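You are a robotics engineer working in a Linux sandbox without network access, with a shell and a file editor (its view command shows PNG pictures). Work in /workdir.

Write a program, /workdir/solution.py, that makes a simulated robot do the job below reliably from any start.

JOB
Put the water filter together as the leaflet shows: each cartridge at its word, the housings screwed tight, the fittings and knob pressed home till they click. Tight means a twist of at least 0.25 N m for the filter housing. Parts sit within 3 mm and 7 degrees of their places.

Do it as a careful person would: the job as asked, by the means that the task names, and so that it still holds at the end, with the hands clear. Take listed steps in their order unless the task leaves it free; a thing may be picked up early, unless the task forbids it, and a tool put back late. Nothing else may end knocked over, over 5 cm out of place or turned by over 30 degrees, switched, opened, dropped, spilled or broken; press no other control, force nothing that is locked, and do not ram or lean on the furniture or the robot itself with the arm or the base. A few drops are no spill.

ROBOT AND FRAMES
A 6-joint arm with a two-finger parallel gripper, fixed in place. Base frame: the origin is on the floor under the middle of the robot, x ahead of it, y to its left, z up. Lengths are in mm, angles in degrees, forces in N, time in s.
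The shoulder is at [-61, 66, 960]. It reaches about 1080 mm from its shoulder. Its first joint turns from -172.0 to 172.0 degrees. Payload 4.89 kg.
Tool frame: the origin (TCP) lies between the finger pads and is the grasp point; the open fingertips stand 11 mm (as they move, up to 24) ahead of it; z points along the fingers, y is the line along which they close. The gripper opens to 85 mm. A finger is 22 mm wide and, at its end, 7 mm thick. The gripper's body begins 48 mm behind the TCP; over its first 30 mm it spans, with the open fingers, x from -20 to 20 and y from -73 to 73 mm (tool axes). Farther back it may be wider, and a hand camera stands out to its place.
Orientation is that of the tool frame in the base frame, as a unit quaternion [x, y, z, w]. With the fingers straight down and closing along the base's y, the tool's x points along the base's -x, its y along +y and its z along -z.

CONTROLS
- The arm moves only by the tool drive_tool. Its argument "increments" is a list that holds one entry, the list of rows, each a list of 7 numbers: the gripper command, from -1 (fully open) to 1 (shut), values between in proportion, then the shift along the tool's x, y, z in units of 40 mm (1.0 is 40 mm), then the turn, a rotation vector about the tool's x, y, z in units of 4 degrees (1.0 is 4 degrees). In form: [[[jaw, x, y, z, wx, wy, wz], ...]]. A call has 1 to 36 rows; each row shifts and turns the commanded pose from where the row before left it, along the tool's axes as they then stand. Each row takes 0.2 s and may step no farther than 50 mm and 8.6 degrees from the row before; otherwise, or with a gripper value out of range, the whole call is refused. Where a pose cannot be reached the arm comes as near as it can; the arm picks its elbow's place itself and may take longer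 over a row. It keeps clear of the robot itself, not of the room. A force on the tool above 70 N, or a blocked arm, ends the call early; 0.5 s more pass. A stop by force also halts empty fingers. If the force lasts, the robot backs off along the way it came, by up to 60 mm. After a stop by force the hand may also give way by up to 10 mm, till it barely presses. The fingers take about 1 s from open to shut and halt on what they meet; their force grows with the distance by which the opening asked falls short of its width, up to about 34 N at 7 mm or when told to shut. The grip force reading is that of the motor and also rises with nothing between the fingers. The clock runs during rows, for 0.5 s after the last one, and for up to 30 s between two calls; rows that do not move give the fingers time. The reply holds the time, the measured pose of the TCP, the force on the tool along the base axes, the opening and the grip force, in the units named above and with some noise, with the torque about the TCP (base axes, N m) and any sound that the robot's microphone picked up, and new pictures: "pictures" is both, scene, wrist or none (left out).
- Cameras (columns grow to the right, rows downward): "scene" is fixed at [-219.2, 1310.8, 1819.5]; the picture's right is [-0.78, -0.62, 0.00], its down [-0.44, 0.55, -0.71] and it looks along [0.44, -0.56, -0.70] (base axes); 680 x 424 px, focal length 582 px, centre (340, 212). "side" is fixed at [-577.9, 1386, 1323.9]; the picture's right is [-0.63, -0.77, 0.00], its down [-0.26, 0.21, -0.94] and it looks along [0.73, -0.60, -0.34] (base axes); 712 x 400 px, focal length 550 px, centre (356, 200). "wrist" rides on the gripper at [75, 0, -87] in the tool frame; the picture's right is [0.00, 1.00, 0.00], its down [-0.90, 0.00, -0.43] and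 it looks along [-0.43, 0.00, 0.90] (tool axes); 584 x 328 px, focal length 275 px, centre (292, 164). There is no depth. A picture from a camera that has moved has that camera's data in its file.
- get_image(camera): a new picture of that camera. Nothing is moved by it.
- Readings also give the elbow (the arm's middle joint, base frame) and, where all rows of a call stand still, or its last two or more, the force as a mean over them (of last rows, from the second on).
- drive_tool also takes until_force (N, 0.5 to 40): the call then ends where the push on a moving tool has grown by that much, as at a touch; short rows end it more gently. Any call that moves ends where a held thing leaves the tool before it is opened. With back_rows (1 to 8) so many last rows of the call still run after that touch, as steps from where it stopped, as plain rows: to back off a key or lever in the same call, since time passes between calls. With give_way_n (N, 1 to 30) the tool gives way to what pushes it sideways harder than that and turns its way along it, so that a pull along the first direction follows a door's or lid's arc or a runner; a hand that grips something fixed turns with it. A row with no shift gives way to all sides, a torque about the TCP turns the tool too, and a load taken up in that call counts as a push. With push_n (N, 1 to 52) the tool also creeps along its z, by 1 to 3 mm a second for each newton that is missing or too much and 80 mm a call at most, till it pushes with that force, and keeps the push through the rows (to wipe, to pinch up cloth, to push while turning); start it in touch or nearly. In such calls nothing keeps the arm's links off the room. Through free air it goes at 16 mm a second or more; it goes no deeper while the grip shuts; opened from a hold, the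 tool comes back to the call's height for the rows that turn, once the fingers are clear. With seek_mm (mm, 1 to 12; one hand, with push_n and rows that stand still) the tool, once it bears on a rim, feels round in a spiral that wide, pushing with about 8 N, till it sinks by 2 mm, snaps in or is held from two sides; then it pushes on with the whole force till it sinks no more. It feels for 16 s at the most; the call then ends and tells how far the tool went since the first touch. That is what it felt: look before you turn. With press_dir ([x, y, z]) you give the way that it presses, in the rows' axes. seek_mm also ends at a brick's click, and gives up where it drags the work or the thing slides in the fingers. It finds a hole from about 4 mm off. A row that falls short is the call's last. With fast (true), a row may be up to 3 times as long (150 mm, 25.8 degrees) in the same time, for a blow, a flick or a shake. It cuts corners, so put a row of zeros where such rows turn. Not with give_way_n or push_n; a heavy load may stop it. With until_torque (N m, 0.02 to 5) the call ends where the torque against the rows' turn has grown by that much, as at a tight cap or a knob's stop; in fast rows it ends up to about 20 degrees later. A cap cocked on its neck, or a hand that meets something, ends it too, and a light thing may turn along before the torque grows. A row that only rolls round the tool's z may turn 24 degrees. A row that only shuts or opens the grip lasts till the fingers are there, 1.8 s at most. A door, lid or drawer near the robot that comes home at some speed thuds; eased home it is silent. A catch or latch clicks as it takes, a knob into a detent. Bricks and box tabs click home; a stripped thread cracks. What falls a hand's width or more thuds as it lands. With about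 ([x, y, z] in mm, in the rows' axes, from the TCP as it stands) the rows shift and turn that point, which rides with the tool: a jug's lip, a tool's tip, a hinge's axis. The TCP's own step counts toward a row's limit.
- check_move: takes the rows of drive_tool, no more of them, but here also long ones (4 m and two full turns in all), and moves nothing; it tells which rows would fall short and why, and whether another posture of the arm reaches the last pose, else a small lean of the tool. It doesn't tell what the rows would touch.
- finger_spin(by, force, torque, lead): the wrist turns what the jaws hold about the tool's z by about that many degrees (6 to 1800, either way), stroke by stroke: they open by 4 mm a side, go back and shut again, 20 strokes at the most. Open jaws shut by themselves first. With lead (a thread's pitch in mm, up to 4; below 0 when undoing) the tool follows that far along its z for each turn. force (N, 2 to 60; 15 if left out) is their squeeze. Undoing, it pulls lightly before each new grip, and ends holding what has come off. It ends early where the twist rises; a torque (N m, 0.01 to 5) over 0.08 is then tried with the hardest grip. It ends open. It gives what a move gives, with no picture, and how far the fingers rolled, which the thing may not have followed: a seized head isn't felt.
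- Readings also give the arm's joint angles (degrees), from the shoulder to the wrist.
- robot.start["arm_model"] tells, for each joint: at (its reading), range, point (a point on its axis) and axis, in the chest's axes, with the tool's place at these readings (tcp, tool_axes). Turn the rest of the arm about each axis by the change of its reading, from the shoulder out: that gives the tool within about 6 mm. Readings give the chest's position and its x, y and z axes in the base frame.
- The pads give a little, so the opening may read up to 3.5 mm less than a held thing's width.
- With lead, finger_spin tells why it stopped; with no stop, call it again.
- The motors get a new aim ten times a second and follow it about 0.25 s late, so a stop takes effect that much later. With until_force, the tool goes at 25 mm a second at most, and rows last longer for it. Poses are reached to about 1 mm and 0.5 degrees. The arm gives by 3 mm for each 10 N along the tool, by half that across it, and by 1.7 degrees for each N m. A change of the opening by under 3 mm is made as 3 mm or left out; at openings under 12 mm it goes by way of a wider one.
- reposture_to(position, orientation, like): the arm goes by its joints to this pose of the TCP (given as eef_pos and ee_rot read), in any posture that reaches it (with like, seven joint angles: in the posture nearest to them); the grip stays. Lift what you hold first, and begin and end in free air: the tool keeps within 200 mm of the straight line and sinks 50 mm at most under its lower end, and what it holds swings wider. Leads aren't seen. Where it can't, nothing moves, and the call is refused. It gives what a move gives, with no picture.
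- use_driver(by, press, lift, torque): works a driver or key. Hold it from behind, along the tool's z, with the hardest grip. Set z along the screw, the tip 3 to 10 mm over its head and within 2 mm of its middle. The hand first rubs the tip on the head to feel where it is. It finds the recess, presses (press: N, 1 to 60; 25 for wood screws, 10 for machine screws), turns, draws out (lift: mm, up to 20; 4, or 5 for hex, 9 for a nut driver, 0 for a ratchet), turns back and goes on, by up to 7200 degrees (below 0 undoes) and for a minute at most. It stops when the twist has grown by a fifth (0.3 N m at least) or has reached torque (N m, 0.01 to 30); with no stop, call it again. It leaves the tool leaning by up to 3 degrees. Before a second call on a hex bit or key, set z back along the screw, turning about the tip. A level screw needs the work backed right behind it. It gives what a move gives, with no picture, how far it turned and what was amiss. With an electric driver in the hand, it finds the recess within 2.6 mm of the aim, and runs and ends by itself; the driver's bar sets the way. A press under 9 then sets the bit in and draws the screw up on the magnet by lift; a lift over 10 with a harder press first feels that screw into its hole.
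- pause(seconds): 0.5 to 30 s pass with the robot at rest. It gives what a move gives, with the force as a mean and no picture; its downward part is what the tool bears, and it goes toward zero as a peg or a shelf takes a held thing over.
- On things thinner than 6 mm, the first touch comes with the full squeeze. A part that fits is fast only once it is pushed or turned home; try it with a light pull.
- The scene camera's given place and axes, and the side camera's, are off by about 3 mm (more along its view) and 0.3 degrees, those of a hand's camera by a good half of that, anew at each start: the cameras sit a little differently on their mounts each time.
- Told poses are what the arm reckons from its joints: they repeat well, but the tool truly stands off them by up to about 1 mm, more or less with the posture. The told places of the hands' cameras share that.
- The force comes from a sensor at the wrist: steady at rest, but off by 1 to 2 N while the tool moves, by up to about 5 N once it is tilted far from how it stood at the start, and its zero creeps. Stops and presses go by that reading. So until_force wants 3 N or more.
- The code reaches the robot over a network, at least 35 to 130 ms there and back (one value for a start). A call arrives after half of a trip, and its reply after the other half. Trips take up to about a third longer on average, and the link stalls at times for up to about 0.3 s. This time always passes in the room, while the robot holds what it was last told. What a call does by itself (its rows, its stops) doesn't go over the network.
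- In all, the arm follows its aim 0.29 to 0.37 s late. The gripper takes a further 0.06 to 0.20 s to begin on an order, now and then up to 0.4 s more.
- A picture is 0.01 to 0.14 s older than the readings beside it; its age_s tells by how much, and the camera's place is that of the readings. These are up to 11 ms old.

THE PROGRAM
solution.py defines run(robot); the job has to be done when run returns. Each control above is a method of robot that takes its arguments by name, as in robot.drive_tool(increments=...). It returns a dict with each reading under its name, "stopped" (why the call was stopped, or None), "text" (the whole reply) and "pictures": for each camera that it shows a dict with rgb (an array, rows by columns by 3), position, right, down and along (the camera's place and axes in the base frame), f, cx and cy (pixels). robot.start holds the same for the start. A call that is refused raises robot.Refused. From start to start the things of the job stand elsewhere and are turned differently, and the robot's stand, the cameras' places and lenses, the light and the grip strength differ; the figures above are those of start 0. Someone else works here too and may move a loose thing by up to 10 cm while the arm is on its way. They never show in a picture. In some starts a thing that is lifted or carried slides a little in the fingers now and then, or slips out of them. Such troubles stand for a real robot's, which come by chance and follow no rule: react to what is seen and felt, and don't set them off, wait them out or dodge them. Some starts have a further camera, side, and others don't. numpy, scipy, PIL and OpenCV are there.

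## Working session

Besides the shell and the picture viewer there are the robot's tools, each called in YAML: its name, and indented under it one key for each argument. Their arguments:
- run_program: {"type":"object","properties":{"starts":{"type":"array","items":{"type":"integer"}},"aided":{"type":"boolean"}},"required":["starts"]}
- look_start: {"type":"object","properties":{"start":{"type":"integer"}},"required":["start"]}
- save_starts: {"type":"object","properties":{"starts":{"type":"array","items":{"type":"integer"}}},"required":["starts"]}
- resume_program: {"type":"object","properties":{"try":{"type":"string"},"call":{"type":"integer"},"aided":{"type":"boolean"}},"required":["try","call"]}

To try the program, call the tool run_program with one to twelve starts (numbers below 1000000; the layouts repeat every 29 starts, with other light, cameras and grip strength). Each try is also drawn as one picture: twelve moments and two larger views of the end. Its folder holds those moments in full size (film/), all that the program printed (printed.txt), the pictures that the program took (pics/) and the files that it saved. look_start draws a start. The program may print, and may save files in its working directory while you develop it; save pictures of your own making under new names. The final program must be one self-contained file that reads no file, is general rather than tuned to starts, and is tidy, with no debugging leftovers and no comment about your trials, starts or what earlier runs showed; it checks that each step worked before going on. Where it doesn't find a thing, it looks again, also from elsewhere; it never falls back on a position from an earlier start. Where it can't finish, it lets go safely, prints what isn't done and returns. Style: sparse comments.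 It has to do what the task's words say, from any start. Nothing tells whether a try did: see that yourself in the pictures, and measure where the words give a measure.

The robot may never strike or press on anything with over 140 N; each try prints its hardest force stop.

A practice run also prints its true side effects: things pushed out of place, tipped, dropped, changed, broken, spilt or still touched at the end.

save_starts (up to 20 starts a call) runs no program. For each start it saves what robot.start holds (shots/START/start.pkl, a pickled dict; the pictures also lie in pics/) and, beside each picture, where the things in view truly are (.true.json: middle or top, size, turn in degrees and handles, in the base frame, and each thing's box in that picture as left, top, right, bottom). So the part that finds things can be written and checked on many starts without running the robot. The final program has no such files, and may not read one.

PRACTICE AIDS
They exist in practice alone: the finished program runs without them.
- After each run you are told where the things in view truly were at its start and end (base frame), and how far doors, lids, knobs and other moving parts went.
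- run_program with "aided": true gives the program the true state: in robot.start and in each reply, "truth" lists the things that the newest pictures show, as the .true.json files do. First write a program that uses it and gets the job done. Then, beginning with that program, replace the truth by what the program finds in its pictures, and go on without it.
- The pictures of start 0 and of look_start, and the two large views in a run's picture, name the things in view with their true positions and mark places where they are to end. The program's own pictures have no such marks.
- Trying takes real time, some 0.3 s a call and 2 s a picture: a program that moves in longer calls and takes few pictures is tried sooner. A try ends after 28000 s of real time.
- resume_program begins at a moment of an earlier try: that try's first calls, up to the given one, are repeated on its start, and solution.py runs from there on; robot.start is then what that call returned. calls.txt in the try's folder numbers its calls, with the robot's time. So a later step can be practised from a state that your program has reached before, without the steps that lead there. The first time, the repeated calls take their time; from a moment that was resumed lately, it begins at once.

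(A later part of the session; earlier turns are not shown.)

```bash
cd /workdir; wc -l src/*.py; cat src/a_geom.py src/b_hand.py
```

```text
   222 src/a_geom.py
    91 src/b_hand.py
   247 src/c_view.py
   141 src/d_arm.py
   143 src/e_parts.py
   301 src/f_find.py
   197 src/g_space.py
   187 src/h_plan.py
   242 src/i_bench.py
   532 src/j_job.py
  2303 total
import contextlib
import functools
import itertools

import cv2
import numpy as np
from scipy import linalg, ndimage
from scipy.spatial import ConvexHull
from scipy.spatial.transform import Rotation

X, Y, Z = np.eye(3)


# ---------------------------------------------------------------- geometry

def unit(v):
    v = np.asarray(v, float)
    return v / np.maximum(np.linalg.norm(v, axis=-1, keepdims=True), 1e-9)


def turn(axis, degrees):
    return Rotation.from_rotvec(np.multiply.outer(np.radians(degrees), axis)).as_matrix()


def frame(rot=np.eye(3), pos=(0, 0, 0)):
    shape = np.broadcast_shapes(np.shape(rot)[:-2], np.shape(pos)[:-1])
    T = np.zeros(shape + (4, 4))
    T[..., :3, :3], T[..., :3, 3], T[..., 3, 3] = rot, pos, 1
    return T


def shift(*pos):
    return frame(pos=np.ravel(pos))


def spin(degrees):
    return frame(turn(Z, degrees))


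def moved(T, way):
    return frame(T[..., :3, :3], T[..., :3, 3] + way)


def inv(T):
    return np.linalg.inv(T)


def apply(T, points):
    points = np.asarray(points, float)
    if points.ndim == 1:
        return T[..., :3, :3] @ points + T[..., :3, 3]
    return points @ np.swapaxes(T[..., :3, :3], -1, -2) + T[..., None, :3, 3]


def angle(a, b):
    return np.degrees(np.arccos(np.clip(np.sum(unit(a) * unit(b), -1), -1, 1)))


def apart(A, B):
    """The angle between the orientations of two poses."""
    return np.degrees(np.arccos(np.clip((np.sum(A[..., :3, :3] * B[..., :3, :3], (-1, -2)) - 1) / 2, -1, 1)))


def heading(v):
    return np.degrees(np.arctan2(v[..., 1], v[..., 0]))


def wrap(degrees):
    return (degrees + 180) % 360 - 180


def nudge(T, step, pivot):
    """T shifted by step[:3] and turned by step[3:] (radians) about pivot."""
    R = Rotation.from_rotvec(step[3:]).as_matrix()
    return frame(R, pivot + step[:3] - R @ pivot) @ T


def swing(a, b):
    """The smallest rotation that takes direction a to direction b."""
    return turn(unit(np.cross(a, b)), angle(a, b))


def across(axis):
    u = unit(np.cross(axis, X if abs(axis[0]) < .8 else Y))
    return u, np.cross(axis, u)


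# ---------------------------------------------------------------- solid models

TONES = ['none', 'hand', 'red', 'green', 'blue', 'orange', 'wood', 'white', 'black',
         'grey', 'metal', 'glass', 'paper', 'hole']
TONE = {name: i for i, name in enumerate(TONES)}


def rod(a, b, r, tone, bore=0, ends=True):
    return [('rod', np.array(a, float), np.array(b, float), r, bore, TONE[tone], ends)]


def post(z0, z1, r, tone, bore=0, at=(0, 0)):
    return rod((*at, z0), (*at, z1), r, tone, bore)


def pipe(path, r, tone):
    path = np.array(path, float)
    return [p for a, b in zip(path, path[1:])
            for p in rod(a - .1 * r * unit(b - a), b + .1 * r * unit(b - a), r, tone, ends=False)]


def bend(x, z, r, start, stop, n=4):
    a = np.radians(np.linspace(start, stop, n + 1))
    return [(x + r * np.cos(t), 0, z + r * np.sin(t)) for t in a]


def box(low, high, tone, T=np.eye(4), edges=True):
    low, high = np.array(low, float), np.array(high, float)
    return [('box', T @ shift((low + high) / 2), np.abs(high - low) / 2, TONE[tone], edges)]


class Solid:
    """A union of rods and boxes, with its possible outline and points on its surface."""

    def __init__(self, pieces, pitch=2.5):
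        self.pieces, self.pitch = pieces, pitch
        rods = [p[1:] for p in pieces if p[0] == 'rod']
        boxes = [p[1:] for p in pieces if p[0] == 'box']
        self.a, self.b = (np.array([r[i] for r in rods]).reshape(-1, 3) for i in (0, 1))
        self.r, self.bore = (np.array([r[i] for r in rods], float) for i in (2, 3))
        self.length = np.linalg.norm(self.b - self.a, axis=1)
        self.axis = unit(self.b - self.a)
        self.to_box = inv(np.array([b[0] for b in boxes]).reshape(-1, 4, 4))
        self.half = np.array([b[1] for b in boxes]).reshape(-1, 3)
        self.round = not boxes and not self.a[:, :2].any() and not self.b[:, :2].any()
        self.tone = np.array([r[4] for r in rods] + [b[2] for b in boxes] + [0])
        lines = []
        for k, (a, b, r, bore, _, ends) in enumerate(rods):
            u, v = across(self.axis[k])
            n = int(self.length[k] / pitch) + 1
            for side, t in itertools.product((-r, r), (np.arange(n) + .5) / n):
                lines.append((*(a + t * (b - a)), *self.axis[k], side, k))
            for end, radius in itertools.product((a, b) if ends else (), (r, bore) if bore else (r,)):
                for t in np.linspace(0, 2 * np.pi, int(2 * np.pi * radius / pitch) + 4, endpoint=False):
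                    lines.append((*(end + radius * (u * np.cos(t) + v * np.sin(t))),
                                  *(v * np.cos(t) - u * np.sin(t)), 0, k))
        for k, (T, half, _, edges) in enumerate(boxes):
            for i, s, t in itertools.product(range(3) if edges else (), (-1, 1), (-1, 1)):
                n = int(half[i] / pitch / 1.5) + 1
                for w in (np.arange(n) + .5) / n * 2 - 1:
                    lines.append((*apply(T, np.roll([w, s, t], i) * half), *T[:3, i], 0, len(rods) + k))
        lines = np.array(lines).reshape(-1, 8)
        self.spots, self.runs, self.limb = lines[:, :3], lines[:, 3:6], lines[:, 6]
        self.owner = lines[:, 7].astype(int)
        self.skins = {}

    def outline(self, eye):
        """Points that may lie on an outline as seen from eye."""
        ray = self.spots - eye
        ray -= self.runs * np.sum(ray * self.runs, 1, keepdims=True)
        sine = np.clip(np.abs(self.limb) / np.maximum(np.linalg.norm(ray, axis=1), 1e-6), 0, 1)
        ray = unit(ray)
        return (self.spots + np.cross(self.runs, ray) * (self.limb * np.sqrt(1 - sine ** 2))[:, None]
                - ray * (np.abs(self.limb) * sine)[:, None])

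    def cast(self, eye, rays):
        """For each unit ray from eye: how far it goes and which piece it hits (-1 for none)."""
        hits = []
        with np.errstate(all='ignore'):
            if len(self.r):
                o = eye - self.a
                oz, dz = np.sum(o * self.axis, 1), rays @ self.axis.T + 1e-9
                qa, qb, qc = np.maximum(1 - dz ** 2, 1e-9), rays @ o.T - oz * dz, np.sum(o * o, 1) - oz ** 2
                outer = np.sqrt(qb ** 2 - qa * (qc - self.r ** 2))
                inner = np.sqrt(qb ** 2 - qa * (qc - self.bore ** 2))
                s0, s1 = -oz / dz, (self.length - oz) / dz
                near = np.maximum((-qb - outer) / qa, np.minimum(s0, s1))
                far = np.minimum((-qb + outer) / qa, np.maximum(s0, s1))
                hollow = ((-qb - inner) / qa < near) & (near < (-qb + inner) / qa)
                near = np.where(hollow, (-qb + inner) / qa, near)
                hits.append(np.where((near < far) & (near > 0), near, np.inf))
            if len(self.half):
                o = apply(self.to_box, eye)
                d = np.einsum('kij,nj->nki', self.to_box[:, :3, :3], rays) + 1e-12
                s0, s1 = (-self.half - o) / d, (self.half - o) / d
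                near, far = np.minimum(s0, s1).max(2), np.maximum(s0, s1).min(2)
                hits.append(np.where((near < far) & (near > 0), near, np.inf))
        hits = np.hstack(hits)
        depth = hits.min(1)
        return depth, np.where(np.isfinite(depth), hits.argmin(1), -1)

    def distance(self, points):
        """Signed distance of points from the solid."""
        out = []
        if len(self.r):
            d = points[..., None, :] - self.a
            along = np.sum(d * self.axis, -1)
            radius = np.sqrt(np.maximum(np.sum(d * d, -1) - along ** 2, 0))
            side = np.maximum(radius - self.r, np.where(self.bore > 0, self.bore - radius, -1e3))
            out.append(np.stack([side, np.abs(along - self.length / 2) - self.length / 2, side * 0 - 1e3], -1))
        if len(self.half):
            local = np.einsum('kij,...j->...ki', self.to_box[:, :3, :3], points) + self.to_box[:, :3, 3]
            out.append(np.abs(local) - self.half)
        q = np.concatenate(out, -2)
        return (np.linalg.norm(np.maximum(q, 0), axis=-1) + np.minimum(q.max(-1), 0)).min(-1)

    def skin(self, gap):
        """Points on the surface, about gap apart."""
        if gap not in self.skins:
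            def steps(a, b):
                return np.linspace(a, b, int(np.ceil(abs(b - a) / gap)) + 1)
            points = []
            for a, axis, length, r, bore in zip(self.a, self.axis, self.length, self.r, self.bore):
                u, v = across(axis)
                rings = [(z, r) for z in steps(0, length)]
                rings += [(z, s) for z in (0, length) for s in steps(bore, r)[:-1]]
                for z, s in rings:
                    t = np.linspace(0, 2 * np.pi, 4 * int(np.pi * s / gap / 2 + 1), endpoint=False)[:, None]
                    points.append(a + z * axis + s * (u * np.cos(t) + v * np.sin(t)))
            for T, half in zip(inv(self.to_box), self.half):
                for i in range(3):
                    sides = [(-h, h) if i == j else steps(-h, h) for j, h in enumerate(half)]
                    points.append(apply(T, np.stack(np.meshgrid(*sides), -1).reshape(-1, 3)))
            self.skins[gap] = np.unique(np.vstack(points).round(2), axis=0)
        return self.skins[gap]


# ---------------------------------------------------------------- the hand

def tip_reach(width):
    """How far the fingertips stand ahead of the TCP."""
    return np.sqrt(57.5 ** 2 - (width / 2 - 5.5) ** 2) - 33


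def bar(a, b, half_x, half_thick):
    a, b = np.array([0., *a]), np.array([0., *b])
    z = unit(b - a)
    return box((-half_x, -half_thick, 0), (half_x, half_thick, np.linalg.norm(b - a)), 'hand',
               frame(np.column_stack([X, np.cross(z, X), z]), a), edges=False)


@functools.cache
def finger_pieces(width):
    y, z = width / 2, tip_reach(width)
    pieces = []
    for s in (-1, 1):
        pieces += box((-11, s * y, z - 37.5), (11, s * (y + 7.5), z), 'hand')
        pieces += box((-8, s * y, z - 37.5), (8, s * (y + 12), z - 6), 'hand', edges=False)
        pieces += bar((s * (y + 7), z - 36), (s * (y + 7), z - 50), 15, 7)
        pieces += bar((s * (y + 7), z - 44), (s * (y + 25), z - 50), 14, 7)
        pieces += bar((s * (y + 25), z - 44), (s * (57 + width / 9), -62 - width / 4.5), 15, 7)
        pieces += bar((s * (y + 7), z - 44), (s * 13, -75), 19.5, 7)
    return pieces


BODY = Solid(box((-20, -36, -100), (20, 36, -48), 'hand') + post(-200, -88, 39, 'hand')
             + post(-290, -200, 45, 'hand') + box((-55, -19, -120), (-20, 19, -80), 'hand')
             + box((-15, -20, -28), (15, 20, 2), 'hand', frame(turn(Y, -25.5), (75, 0, -87)))
             + box((38, -8, -125), (75, 8, -100), 'hand'), pitch=50)


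@functools.cache
def fingers(width):
    return Solid(finger_pieces(width))


@functools.cache
def hand_points(width):
    """Points on the pads, on the knuckles and on the body."""
    pieces = finger_pieces(width)
    return (Solid(pieces[:2] + pieces[6:8], 50).skin(5.5), Solid(pieces[2:6] + pieces[8:], 50).skin(14),
            BODY.skin(19))


TILTS = (0, 15, 30, 38, 45, 52, 60, 70, 80, 90, 105, 120, 135, 150)
BOTH_WAYS = TILTS + tuple(-tilt for tilt in TILTS[1:])
STEEP = (0, 15, -15, 30, -30, 45, -45)


def fan(centre, close, along, width, depths=(), dips=(), tilts=TILTS, cost=0):
    """Grips on a line of contact that runs along a direction, tilted from it about the closing axis.

    The pads take the centre of that line at one of depths behind their ends, or reach over it
    with a corner by one of dips.
    """
    grips = []
    for tilt, side in itertools.product(tilts, (1, -1)):
        y, z = side * close, turn(close, tilt) @ along
        R = np.column_stack([np.cross(y, z), y, z])
        u, _, w = along @ R
        spots = [(0, depth, depth) for depth in depths]
        for dip in dips if abs(u) > .4 else ():
            x = max(0, 11 - dip / (2 * abs(w) + 1e-9))
            spots.append((-np.sign(u * w) * x, (dip - abs(w) * (11 - x)) / abs(u), dip))
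        grips += [(frame(R, centre - R @ (x, 0, tip_reach(width) - depth)), width, cost + 14 / bite)
                  for x, depth, bite in spots]
    return grips


def takes(solid, G, width):
    """Whether the open hand can come to grip G on a solid, and close, without meeting other parts of it."""
    low, high = solid.skin(4).min(0) - 4, solid.skin(4).max(0) + 4
    for opening, backs, margin in ((width + 4, [0], 0), (width + 18, [0, 12, 28, 50], .8)):
        for points, least in zip(hand_points(round(opening)), (margin, 2, 4)):
            points = apply(G @ frame(pos=-np.outer(backs, Z)), points).reshape(-1, 3)
            points = points[np.all((points > low) & (points < high), 1)]
            if len(points) and solid.distance(points).min() < least:
                return False
    return True


class Grips:
    """Tool poses in a thing's frame, the widths they close to and their costs."""

    def __init__(self, grips):
        self.poses, self.widths, self.costs = (np.array(column) for column in zip(*grips))
```

```bash
cd /workdir; cat src/c_view.py src/d_arm.py
```

```text
# ---------------------------------------------------------------- pictures

PALEST = 3.2


def ramp(x, low, high):
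    return np.clip((x - low) / (high - low), 0, 1)


def levels(share):
    """An image of shares from 0 to 1, packed into bytes."""
    return np.clip(share * 255 + .5, 0, 255).astype(np.uint8)


def shares(image):
    return image * np.float32(1 / 255) if image.dtype == np.uint8 else image


def sample(image, uv):
    uv = np.asarray(uv, np.float32)
    flat = uv.reshape(-1, 2)
    rows = -(-len(flat) // 4096)
    grid = np.zeros((rows * 4096 if rows > 1 else max(len(flat), 1), 2), np.float32)
    grid[:len(flat)] = flat
    out = cv2.remap(image, grid.reshape(max(rows, 1), -1, 2), None, cv2.INTER_LINEAR,
                    borderMode=cv2.BORDER_REPLICATE)
    return shares(out.reshape(len(grid), -1)[:len(flat)].reshape(uv.shape[:-1] + image.shape[2:]))


def disc(radius):
    n = int(radius + .5)
    return (np.hypot(*np.mgrid[-n:n + 1, -n:n + 1]) <= radius + .3).astype(np.uint8)


def camera_pose(picture):
    axes = np.column_stack([picture[k] for k in ('right', 'down', 'along')])
    return frame(Rotation.from_matrix(axes).as_matrix(), picture['position'])


class View:
    """A picture with its camera, its colour classes and, on the wrist, the fingers before it."""

    def __init__(self, picture, mount=None, width=85):
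        self.rgb = np.asarray(picture['rgb'])
        self.f, self.middle = picture['f'], np.array([picture['cx'], picture['cy']]) - .5
        self.size = np.array(self.rgb.shape[1::-1])
        self.told = camera_pose(picture)
        self.tool = None if mount is None else self.told @ inv(mount)
        self.fingers = None if mount is None else fingers(round(width))
        self.correct(np.eye(4))
        self.classify()

    def correct(self, error):
        self.error, self.pose = error, self.told @ error
        self.eye, self.R = self.pose[:3, 3], self.pose[:3, :3]

    def classify(self):
        rgb = self.rgb.astype(np.float32)
        smooth = cv2.GaussianBlur(rgb, (0, 0), .7)
        few = smooth[::4, ::4].reshape(-1, 3)
        few = few[(few.max(1) > 55) & (few.max(1) < 245)]
        logs = np.log(few + 1)
        tint = logs - logs.mean(1, keepdims=True)
        cast = np.array([.08, 0, -.08])
        for width in (.15, .1, .06, .06):
            weight = np.exp(-np.sum((tint - cast) ** 2, 1) / (2 * width ** 2)) + 1e-12
            cast = weight @ tint / weight.sum()
        self.level = float(np.exp(weight @ logs.mean(1) / weight.sum()))
        gain = np.exp(-cast).astype(np.float32)
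        balanced = smooth * (gain + (1 - gain) * ramp(smooth.min(2, keepdims=True), 215, 250))
        hue, _, value = cv2.split(cv2.cvtColor(balanced, cv2.COLOR_RGB2HSV))
        sat = (value - balanced.min(2)) / (value + 8)
        light = value / self.level

        def band(middle, half, soft):
            return ramp(np.abs(wrap(hue - middle)), half + soft, half)

        plain, dark = ramp(sat, .42, .27), levels(ramp(light, 1.1, .7))
        self.tones = {'red': levels(band(0, 13, 6) * ramp(sat, .3, .5)),
                      'green': levels(band(125, 40, 20) * ramp(sat, .18, .38)),
                      'blue': levels(band(218, 22, 15) * ramp(sat, .22, .42)),
                      'glass': levels(band(218, 30, 20) * ramp(sat, .06, .2)),
                      'orange': levels(band(21, 7, 6) * ramp(sat, .4, .56)),
                      'wood': levels(band(30, 12, 8) * ramp(sat, .17, .3) * ramp(sat, .78, .65)),
                      'white': levels(plain * ramp(light, .35, .65)),
                      'black': levels(ramp(light, .85, .55) * ramp(sat, .5, .35)),
                      'grey': levels(plain), 'hole': dark, 'hand': dark}
        self.light, self.pallor = light, levels(balanced.min(2) / self.level / PALEST)
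        self.colour = cv2.GaussianBlur(rgb, (0, 0), .55)

    def clear(self):
        """Where the fingers don't hide the bench."""
        uv = np.stack(np.meshgrid(*(np.arange(n // 4) * 4 + 1.5 for n in self.size)), -1)
        clear = np.isinf(self.screened(self.rays(uv.reshape(-1, 2)))).reshape(uv.shape[:2]).astype(np.float32)
        return levels(cv2.resize(cv2.erode(clear, np.ones((3, 3))), tuple(self.size)))

    def bare(self):
        """Where the picture shows a wide, even surface."""
        smooth = np.log(cv2.GaussianBlur(self.rgb.astype(np.float32), (0, 0), 1.1) + 25)
        slope = np.hypot(cv2.Sobel(smooth, -1, 1, 0), cv2.Sobel(smooth, -1, 0, 1)).max(2) / 8
        even = (slope < np.clip(3.2 * np.percentile(slope, 30), .012, .025)) & (self.clear > 127)
        _, labels, stats, _ = cv2.connectedComponentsWithStats(
            cv2.morphologyEx(even.astype(np.uint8), cv2.MORPH_OPEN, disc(2.5)), connectivity=4)
        wide = (stats[labels, cv2.CC_STAT_AREA] > 9000) & (labels > 0)
        return cv2.morphologyEx(levels(wide), cv2.MORPH_CLOSE, disc(2))

    def cues(self):
        """For each tone, a map of where it stands out from its surroundings."""
        def relative(image):
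            small = cv2.medianBlur(np.clip(image[::2, ::2] * 80, 8, 255).astype(np.uint8), 51)
            return image * 80 / cv2.resize(small, tuple(self.size))
        plain, busy = shares(self.tones['grey']), 1 - shares(self.bare)
        dark = levels(ramp(relative(self.light), .85, .55) * busy)
        floor = cv2.morphologyEx(self.light, cv2.MORPH_OPEN, disc(np.clip(11 * self.f / (self.eye[2] - TABLE), 3, 25)))
        return {**self.tones, 'black': dark, 'hole': dark,
                'white': levels(ramp(relative(PALEST * shares(self.pallor)), 1, 1.25) * plain * busy),
                'metal': levels(ramp(self.light / (floor + .05), 1.03, 1.35) * plain)}

    def zoom(self, distance):
        """By how much tolerances in pixels widen for what is that near."""
        return max(1, self.f / distance / 1.3)

    def project(self, points):
        p = (np.asarray(points, float) - self.eye) @ self.R
        return self.f * p[..., :2] / np.maximum(p[..., 2:], 1e-3) + self.middle

    def rays(self, uv):
        uv = (np.asarray(uv, float) - self.middle) / self.f
        return unit(np.concatenate([uv, np.ones_like(uv[..., :1])], -1) @ self.R.T)

    def ground(self, uv, z):
        ray = self.rays(uv)
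        return self.eye + ray * ((z - self.eye[2]) / np.minimum(ray[..., 2], -1e-6))[..., None]

    def inside(self, uv, margin=2):
        return np.all((uv >= margin) & (uv <= self.size - 1 - margin), -1)

    def cast(self, solid, T, rays):
        return solid.cast(apply(inv(T), self.eye), rays @ T[:3, :3])

    def screened(self, rays, others=()):
        """How far each ray goes before it meets the fingers or one of the others."""
        depth = np.full(len(rays), np.inf)
        for solid, T in ([(self.fingers, self.tool)] if self.fingers else []) + list(others):
            depth = np.minimum(depth, self.cast(solid, T, rays)[0])
        return depth

    def shows(self, points, others=(), margin=4):
        points = np.asarray(points, float).reshape(-1, 3)
        reach = np.linalg.norm(points - self.eye, axis=1)
        return (self.inside(self.project(points), margin)
                & (self.screened(unit(points - self.eye), others) > reach - 2))

    def tone_at(self, tone, uv):
        """How well the picture at uv (points by places by 2) suits each point's tone."""
        out = np.ones(uv.shape[:-1], np.float32)
        for t in np.unique(tone):
            if TONES[t] in self.tones:
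                out[tone == t] = sample(self.tones[TONES[t]], uv[tone == t])
        return out


# ---------------------------------------------------------------- fitting models to pictures

BRIGHTNESS = np.array([{'hand': -2, 'black': -2, 'hole': -2, 'white': 1}.get(t, 0) for t in TONES])
VIVID = np.array([t in ('red', 'green', 'blue', 'orange', 'wood') for t in TONES])


class Outline:
    """The edges that a solid at pose T should show in a view."""

    def __init__(self, view, solid, T, others=()):
        self.view = view
        points = apply(T, solid.outline(apply(inv(T), view.eye)))
        uv = view.project(points)
        index = np.flatnonzero(view.inside(uv, 3))
        points, uv = points[index], uv[index]
        run = view.project(points + .1 * solid.runs[index] @ T[:3, :3].T) - uv
        normal = unit(run[:, ::-1] * [1, -1])
        reach = np.linalg.norm(points - view.eye, axis=1)
        keep = np.linalg.norm(run, axis=1) > .02 * view.f / reach
        rays = view.rays(np.vstack([uv - .3 * normal, uv + .3 * normal, uv - 1.6 * normal, uv + 1.6 * normal]))
        depth, piece = (x.reshape(4, -1) for x in view.cast(solid, T, rays))
        play = 4 + .8 * np.abs(solid.limb[index])
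        mine = (piece[:2] == solid.owner[index]) & (np.abs(depth[:2] - reach) < play)
        flip = mine[1] & ~mine[0]
        tone = solid.tone[piece]
        inner, outer = np.where(flip, tone[3], tone[2]), np.where(flip, tone[2], tone[3])
        keep &= (mine[0] ^ mine[1]) & (tone[0] != tone[1]) & (inner != outer) & (inner > 0)
        keep &= (tone[0] == tone[2]) & (tone[1] == tone[3]) & (inner != TONE['glass'])
        keep &= depth[:2].min(0) > reach - play
        normal[flip] *= -1
        keep = np.flatnonzero(keep)
        rays = view.rays(np.vstack([uv[keep] - 2 * normal[keep], uv[keep] + 2 * normal[keep]]))
        keep = keep[view.screened(rays, others).reshape(2, -1).min(0) > reach[keep]]
        self.index, self.points, self.uv, self.normal = index[keep], points[keep], uv[keep], normal[keep]
        self.inner, self.outer = inner[keep], outer[keep]
        self.zoom = view.zoom(reach[keep].mean()) if len(keep) else 1

    def __len__(self):
        return len(self.index)

    def evidence(self, uv):
        """How much each place (points by places by 2) looks like its edge, and the contrast there."""
        view, n = self.view, self.normal[:, None]
        step = sample(view.colour, uv - .7 * n) - sample(view.colour, uv + .7 * n)
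        contrast = np.sqrt(np.sum(step ** 2, -1)) / view.level
        within, without = uv - 1.7 * n, uv + 1.7 * n
        suits, spills = view.tone_at(self.inner, within), view.tone_at(self.inner, without)
        beyond = view.tone_at(self.outer, without)
        rise = sample(view.light, within) - sample(view.light, without)
        sign = np.sign(BRIGHTNESS[self.inner] - BRIGHTNESS[self.outer])[:, None]
        vivid, vivid_beyond = VIVID[self.inner][:, None], VIVID[self.outer][:, None]
        gate = np.where(vivid, np.clip(suits - spills * (self.outer != TONE['hole'])[:, None], 0, 1),
                        suits * np.where(vivid_beyond | (sign == 0), 1, ramp(sign * rise, -.02, .08)))
        gate = gate * (.3 + .7 * beyond)
        busy = np.isin(self.inner, (TONE['metal'], TONE['paper']))
        if busy.any():
            step = sample(view.colour, without[busy]) - sample(view.colour, uv[busy] + 3.2 * n[busy])
            gate[busy] /= 1 + np.sum(step ** 2, -1) / (.1 * view.level) ** 2
        if TONE['paper'] in self.inner:
            gate *= .3 + .7 * sample(view.bare, uv + 9 * n)
        return gate * contrast ** 2 / (contrast ** 2 + .1 ** 2), contrast

    def search(self, span):
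        """For each point: where along its normal the edge lies, and how sure that is."""
        span = span * self.zoom
        s = np.arange(-np.ceil(span) - .5, np.ceil(span) + .6, .5)
        strength, contrast = self.evidence(self.uv[:, None] + s[:, None] * self.normal[:, None])
        left, mid, right = contrast[:, :-2], contrast[:, 1:-1], contrast[:, 2:]
        strength = strength[:, 1:-1] * ((mid >= left) & (mid > right))
        k = np.argmax(strength * (mid + .02) ** .25 * np.exp(-.5 * (s[1:-1] / span) ** 2), 1)
        i = np.arange(len(k))
        fine = .25 * (left - right)[i, k] / np.minimum((left - 2 * mid + right)[i, k], -1e-6)
        return s[1:-1][k] + np.clip(fine, -.3, .3), strength[i, k]

    def rates(self):
        """How the edge's place (px) changes as each point moves (mm)."""
        view = self.view
        p = (self.points - view.eye) @ view.R
        g = np.column_stack([self.normal, -np.sum(self.normal * p[:, :2], 1) / p[:, 2]])
        return (g * (view.f / p[:, 2:])) @ view.R.T


# ---------------------------------------------------------------- the arm

HUB, MAST, MAST_HEAD = np.array([60., 0, 960]), np.array([-90., -177]), 1425
UPPER_ARM, FOREARM, SIDESTEP, WRIST, HAND = 425, 392, 134, 100, 242
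LINK_GIRTH = 62
DOWN = np.diag([-1., 1, -1])
ROW_SHIFT, ROW_TURN = 47, 8.2


class Posture:
    """The elbow-up posture for tool poses T."""

    def __init__(self, T):
        self.T = T
        self.centre = T[..., :3, 3] - HAND * T[..., :3, 2]
        w = self.centre - HUB
        rho = np.maximum(np.hypot(w[..., 0], w[..., 1]), SIDESTEP + 1)
        slew = heading(w) - np.degrees(np.arcsin(SIDESTEP / rho))
        R = turn(Z, slew)
        M = np.swapaxes(R, -1, -2) @ T[..., :3, :3] @ DOWN
        pitch = np.arctan2(M[..., 0, 2], M[..., 2, 2])
        self.angles = np.stack([slew, np.degrees(pitch), -np.degrees(np.arcsin(np.clip(M[..., 1, 2], -1, 1))),
                                np.degrees(np.arctan2(M[..., 1, 0], M[..., 1, 1]))], -1)
        self.out, self.side = R[..., 0], R[..., 1]
        self.run = np.sqrt(rho ** 2 - SIDESTEP ** 2) - WRIST * np.cos(pitch)
        self.rise = w[..., 2] + WRIST * np.sin(pitch)
        self.span = np.hypot(self.run, self.rise)

    def links(self):
        """Points along the forearm, then along the wrist."""
        span = np.clip(self.span, 60, UPPER_ARM + FOREARM)
        lift = np.arctan2(self.rise, self.run) + np.arccos(
            np.clip((UPPER_ARM ** 2 + span ** 2 - FOREARM ** 2) / (2 * UPPER_ARM * span), -1, 1))
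        elbow = HUB + UPPER_ARM * (np.cos(lift)[..., None] * self.out + np.sin(lift)[..., None] * Z)
        end = HUB + self.run[..., None] * self.out + self.rise[..., None] * Z
        knee = end + SIDESTEP * self.side
        points = [elbow + t * (end - elbow) for t in np.linspace(0, 1, 9)]
        points += [end + t * (knee - end) for t in (.33, .66, 1)]
        points += [knee + t * (self.centre - knee) for t in (-.2, .5, 1)]
        return np.stack(points + [self.centre - 20 * self.T[..., :3, 2]], -2)

    def possible(self):
        slew, pitch, yaw, roll = np.moveaxis(self.angles, -1, 0)
        parts = apply(self.T, [(0, 0, 0), (0, 0, -80), (70, 0, -100), (0, 0, -150)])
        links = self.links
        gap = np.linalg.norm(parts[..., None, :] - links[..., None, :9, :], axis=-1).min((-1, -2))
        points = np.concatenate([links, parts], -2)
        girth = np.where(np.isin(np.arange(points.shape[-2]), range(2, 6)), 72, 92) + 150 * (points[..., 2] > MAST_HEAD)
        from_mast = (np.linalg.norm(points[..., :2] - MAST, axis=-1) - girth).min(-1)
        return ((self.span < 812) & (self.span > 190) & (self.run > 140) & (np.abs(slew) < 125) & (gap > 118)
                & (from_mast > 0) & (pitch > -100) & (pitch < 85) & (np.abs(yaw) < 68) & (np.abs(roll) < 170))


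def orientation(angles):
    slew, pitch, yaw, roll = np.moveaxis(angles, -1, 0)
    return turn(Z, slew) @ turn(Y, pitch) @ turn(X, yaw) @ turn(Z, roll) @ DOWN


def between(A, B, step=ROW_SHIFT, twist=ROW_TURN, back=0):
    """Poses from after A to B. The point that lies back mm up the tool goes straight, and the
    wrist keeps within its joints' ranges."""
    a, b = Posture(A).angles, Posture(B).angles
    start, end = apply(A, -back * Z), apply(B, -back * Z)
    slight = Rotation.from_matrix(A[:3, :3].T @ B[:3, :3])
    n = 1
    while True:
        t = (np.arange(n + 1) / n)[:, None]
        if slight.magnitude() < .2 and abs(a[3] - b[3]) < 180:
            R = A[:3, :3] @ Rotation.from_rotvec(t * slight.as_rotvec()).as_matrix()
        else:
            R = orientation(a + t * (b - a))
        poses = frame(R, start + t * (end - start) + back * R[..., 2])
        worst = max(apart(poses[:-1], poses[1:]).max() / twist,
                    np.linalg.norm(np.diff(poses[:, :3, 3], axis=0), axis=1).max() / step)
        if worst <= 1:
            return poses[1:]
        n = max(n + 1, int(n * worst))


def backed(T, distance):
    return T @ shift(0, 0, -distance)


class Arm:
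    """Drives the tool through poses and keeps track of where it has been told to be."""

    def __init__(self, robot):
        self.robot, self.heard = robot, []
        self.read(robot.start)
        self.aim, self.jaws = self.pose.copy(), min(self.opening, 85)
        self.mount = inv(self.pose) @ camera_pose(robot.start['pictures']['wrist'])

    def read(self, reply):
        self.reply = reply
        self.pose = frame(Rotation.from_quat(reply['ee_rot']).as_matrix(), reply['eef_pos'])
        self.opening, self.stopped = reply['opening'], reply.get('stopped')
        self.force = np.array(reply.get('mean force', reply['ft_force']), float)
        self.moment = np.array(reply['moment'], float)
        self.heard += [line for line in reply.get('text', '').split('\n') if line.startswith('heard')]

    def follow(self, steps, look=False, loaded=False, **options):
        """Run through steps, each a pose or an opening of the jaws. False if that was cut short."""
        rows, aims, aim = [], [], self.aim
        for step in steps:
            if np.ndim(step):
                delta, aim = inv(aim) @ step, step
            else:
                delta, self.jaws = np.eye(4), float(np.clip(step, 0, 85))
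            rows.append([1 - 2 * self.jaws / 85, *(delta[:3, 3] / 40).tolist(),
                         *(Rotation.from_matrix(delta[:3, :3]).as_rotvec(degrees=True) / 4).tolist()])
            aims.append(aim)
        for first in range(0, len(rows), 36):
            last = min(first + 36, len(rows))
            shown = {'pictures': 'wrist'} if look and last == len(rows) else {}
            self.read(self.robot.drive_tool(increments=[rows[first:last]], **shown, **options))
            self.aim = aims[last - 1]
            off = inv(self.aim) @ self.pose
            lag, twist = off[:3, 3], Rotation.from_matrix(off[:3, :3]).as_rotvec()
            if self.stopped:
                self.aim = self.pose.copy()
                return False
            if loaded:
                continue
            if np.linalg.norm(lag) > 4 or np.linalg.norm(twist) > .05:
                self.aim = self.pose.copy()
                return False
            self.aim = self.aim @ frame(Rotation.from_rotvec(.25 * twist).as_matrix(), .25 * lag)
        return True

    def line(self, T, step=ROW_SHIFT, **options):
        return self.follow(list(between(self.aim, T, step)), **options)

    def grip(self, width, **options):
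        return self.follow([width], **options)

    def view(self):
        picture = (self.reply.get('pictures') or {}).get('wrist')
        return View(picture or self.robot.get_image(camera='wrist')['pictures']['wrist'], self.mount, self.opening)
```

```bash
cd /workdir; cat src/e_parts.py
```

```text
# ---------------------------------------------------------------- the kit
# The base's frame has its origin on the bench, x from IN to OUT and y from the ports to the necks.
# A part's frame has its origin at the end that goes in, and lines up with the base's when it is home.

TABLE, DECK, BLOCK_TOP, RACK_TOP = 740, 28, 20, 12
NECKS, NECK_Y, PORT_Y = (-86, 0, 86), 32, -42
PORTS = {-130: 'blue', -100: 'red', -68: 'green', -40: 'green', 0: 'black', 40: 'green', 68: 'green', 130: 'metal'}
UPRIGHT = np.eye(4)
NEEDLE = 225


class Kind:
    """A sort of thing.

    rests: how it stands or lies, the likeliest first. repeat: the turn about z after which its shape
    is the same (0: any). marked: its face tells how it is turned all the same.
    """

    def __init__(self, name, pieces, rests, repeat=0, pitch=2.5, fans=(), marked=False):
        self.name, self.solid, self.rests, self.repeat = name, Solid(pieces, pitch), rests, repeat
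        self.fans, self.marked = fans, marked
        self.points = self.solid.skin(4 if fans else 20)
        self.middle = (self.points.min(0) + self.points.max(0)) / 2
        self.radius = np.linalg.norm(self.points - self.middle, axis=1).max()
        self.turns = spin(np.arange(0, 360, 360 if marked else repeat or 15))

    def grips(self):
        grips = [grip for fan in self.fans for grip in fan if takes(self.solid, *grip[:2])]
        return Grips([(S @ G, *rest) for S in spin(np.arange(0, 360, 15 if self.marked else 360)) for G, *rest in grips])


def lying(height, roll=0, pitch=0):
    return shift(0, 0, height) @ frame(turn(Y, 90 + pitch) @ turn(Z, roll))


def upturned(height):
    return frame(turn(Y, 180), (0, 0, height))


def side_fans(centres, close, width, dip, ways=(Y, -Y), cost=4):
    """Grips on a thing that lies on its side, from one of the ways; they serve only to move it."""
    return [fan(np.array(centre), close, np.cross(way, close), width, dips=(dip,), tilts=(90, 75, 105, 60, 120), cost=cost)
            for way in ways for centre in centres]


def base_pieces():
    pieces = box((-145.8, -68.5, 0), (145.8, 68.5, 27.7), 'white') + post(27.7, 40.6, 3.9, 'grey', at=(98, PORT_Y))
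    for x in NECKS:
        at = (x, NECK_Y)
        pieces += post(27.7, 44.3, 23.6, 'grey', at=at) + post(44.3, 44.35, 20.1, 'hole', at=at)
        pieces += post(44.3, 51.5, 6.7, 'grey', at=at)
    for x, tone in PORTS.items():
        pieces += post(27.7, 39.4, 7.8 if tone == 'green' else 8.8, tone, at=(x, PORT_Y))
    return pieces


def cartridge(name, tone):
    pieces = post(0, 6, 18.8, 'grey') + post(6, 50.3, 18.3, tone) + post(50.3, 64.9, 18.4, 'white')
    pieces += post(64.9, 77, 18.3, tone) + post(77, 85.5, 18.8, 'grey')
    pieces += post(85.5, 85.55, 16.9, tone, bore=10) + post(85.5, 85.55, 6.8, 'hole')
    return Kind(name, pieces, [UPRIGHT, lying(18.8)],
                fans=[fan(z * Z, Y, -Z, 37, (12,), cost=(70 - z) / 14) for z in (70, 56, 42)])


def link_pieces():
    pieces = pipe([(-14, 0, 18.4)] + bend(-5.1, 28.2, 8.9, 180, 90) + bend(5.1, 28.2, 8.9, 90, 0) + [(14, 0, 18.4)],
                  5.7, 'green')
    for x in (-14, 14):
        pieces += post(0, 11.5, 4.15, 'white', at=(x, 0)) + post(11.5, 20.4, 6.66, 'green', at=(x, 0))
    return pieces


def spout():
    path = np.array([(0, -y, z) for y, z in ((0, 32), (0, 100), (1.8, 109), (7.3, 116.7), (15, 121.1), (26, 122.2),
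                                             (38.9, 119), (44.4, 108), (44.1, 93))])
    pieces = post(0, 12, 5, 'white') + post(12, 15.5, 11.7, 'metal') + post(15.5, 32.1, 7.7, 'metal')
    fans = [fan(25 * Z, Y, -Z, 15.6, dips=(5, 7), tilts=BOTH_WAYS),
            fan(path[4:6].mean(0), X, -Z, 8.8, (9,), tilts=STEEP, cost=1)]
    fans += [fan(z * Z, Y, -Z, 8.8, dips=(3.3, 5.5), tilts=BOTH_WAYS, cost=z / 60) for z in (44, 60, 76, 90)]
    for a, b in (path[4:6], path[7:9]):
        fans.append(fan((a + b) / 2, np.cross(X, unit(b - a)), unit(b - a), 8.8, dips=(2.6,), tilts=BOTH_WAYS, cost=2))
    return Kind('spout', pieces + pipe(path, 4.2, 'metal'), [lying(12.3, -1.2, 4.1), lying(12.3, 181.2, 4.1)], 360,
                fans=fans)


BASE = Kind('base', base_pieces(), [UPRIGHT], 360)
BLOCK = Kind('block', box((-65, -98, 0), (65, 98, BLOCK_TOP), 'wood'), [UPRIGHT], 180)
RACK = Kind('rack', box((-125, -20.5, 0), (125, -13.5, 11.8), 'wood') + box((-125, 13.5, 0), (125, 20.5, 11.8), 'wood')
            + box((-125, -13.5, 0), (-108, 13.5, 4), 'wood') + box((108, -13.5, 0), (125, 13.5, 4), 'wood'),
            [UPRIGHT], 180)
LEAFLET = Kind('leaflet', box((-210, 0, -1), (210, 297, 0), 'paper', shift(0, 0, 1) @ frame(turn(X, 62)))
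               + box((-190, 18, 0), (190, 140, 30), 'paper', edges=False), [UPRIGHT], 360)
SEAL = Kind('seal', post(0, 5, 28.46, 'red', bore=24.2), [UPRIGHT, shift(0, 0, RACK_TOP)],
            fans=[fan((26.3, 0, 4.3), X, -Z, 6.5, (2.5,), tilts=(0,))])
CARTRIDGES = [cartridge('silt cartridge', 'white'), cartridge('carbon cartridge', 'black'),
              cartridge('mineral cartridge', 'orange')]
HOUSING = Kind('housing', post(0, 17.4, 27.8, 'blue', bore=23) + post(17.4, 81.6, 27, 'glass')
               + post(81.6, 97.5, 27.8, 'blue'), [UPRIGHT, lying(27.8)],
               fans=[fan(z * Z, Y, -Z, 56.3, (13,), cost=abs(78 - z) / 14) for z in (84, 72, 58)]
               + [fan(z * Z, Y, -Z, 56.3, (4.5,), tilts=TILTS[5:], cost=4) for z in (68, 44)]
               + [[(spin(7.5) @ G, *rest) for G, *rest in fan(z * Z, Y, -Z, 56.3, (3.5,), tilts=range(60, 121, 15), cost=8)]
                  for z in (11, 87)])
LINK = Kind('link', link_pieces(), [UPRIGHT, lying(6.9, 90, 1.5)], 180, 1.8,
            [fan(20 * Z, X, -Z, 41.9, (6,), (5,), BOTH_WAYS), fan(37 * Z, Y, -Z, 11.4, (8,), tilts=STEEP, cost=1),
             *side_fans([(x, 0, 21.5) for x in (-7, 7)], Z, 43, 4.8)])
ELBOW = Kind('elbow', post(0, 11.5, 5.1, 'white') + post(11.5, 36.2, 8, 'blue')
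             + rod((0, 0, 28.2), (-22.2, 0, 28.2), 6.7, 'blue') + rod((-22.2, 0, 28.2), (-25, 0, 28.2), 5.5, 'white'),
             [lying(8, 90), lying(8, -90)], 360, 1.8,
             [fan((-8.5, 0, 28.2), X, -Z, 33, (6,), (6,), BOTH_WAYS), fan(28 * Z, Y, -Z, 16, (8,), tilts=STEEP),
              *side_fans([(x, 0, 18.1) for x in (-6, 0, 6)], Z, 36.2, 5.8), *side_fans([(-21.5, 0, 28.2)], Z, 13.4, 5.8),
              *side_fans([(0, 0, 9)], X, 16, 5.8, cost=7)])
STOPPER = Kind('stopper', post(0, 11.5, 5, 'white') + post(11.5, 26.5, 7.6, 'red'), [lying(7.8), upturned(26.5)], 0, 1.5,
               [fan(21 * Z, Y, -Z, 15.8, (6,), (5.8,)), fan(23.5 * Z, Y, -Z, 15.8, dips=(5.6, 3.5), cost=.5),
                *side_fans([(0, y, 13.5) for y in (-6, 0, 6)], Z, 27.5, 5.6, (X,))])
GAUGE = Kind('gauge', post(0, 12, 5, 'white') + post(12, 21.2, 7, 'metal') + post(21.2, 34.55, 16.74, 'black')
             + post(34.55, 34.65, 14.9, 'white'), [UPRIGHT, shift(0, 0, 8), lying(16.7), upturned(34.65)],
             fans=[fan(28 * Z, Y, -Z, 33.3, (7, 4), (6,), (0, 15, 30, 45, 60, 90, 135))], marked=True)
KNOB = Kind('knob', post(0, 17, 12.95, 'black'), [UPRIGHT, lying(13)], pitch=2,
            fans=[fan(10 * Z, Y, -Z, 25.9, (6.5, 3.5), (6,), (0, 15, 30, 45, 60, 90, 135))])
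SPOUT = spout()


class Site:
    """A part's place on the base.

    mouth: how far over its home the part first meets the base. drop: from how high it may be let go.
    """

    def __init__(self, kind, x, y, z=DECK, mouth=12, drop=3):
        self.kind, self.home, self.mouth, self.drop = kind, shift(x, y, z), mouth, drop
        self.presses, self.clicked = 0, False


def leaflet_steps():
    return [[Site(SEAL, x, NECK_Y, mouth=17, drop=16.2) for x in NECKS],
            [Site(kind, x, NECK_Y, mouth=26, drop=1) for kind, x in zip(CARTRIDGES, NECKS)],
            [Site(HOUSING, x, NECK_Y, 40, mouth=74, drop=0) for x in sorted(NECKS, key=abs)],
            [Site(LINK, x, PORT_Y) for x in (-54, 54)],
            [Site(STOPPER, -100, PORT_Y), Site(ELBOW, -130, PORT_Y)],
            [Site(GAUGE, 0, PORT_Y)], [Site(KNOB, 98, PORT_Y, 30, mouth=11)], [Site(SPOUT, 130, PORT_Y)]]
```

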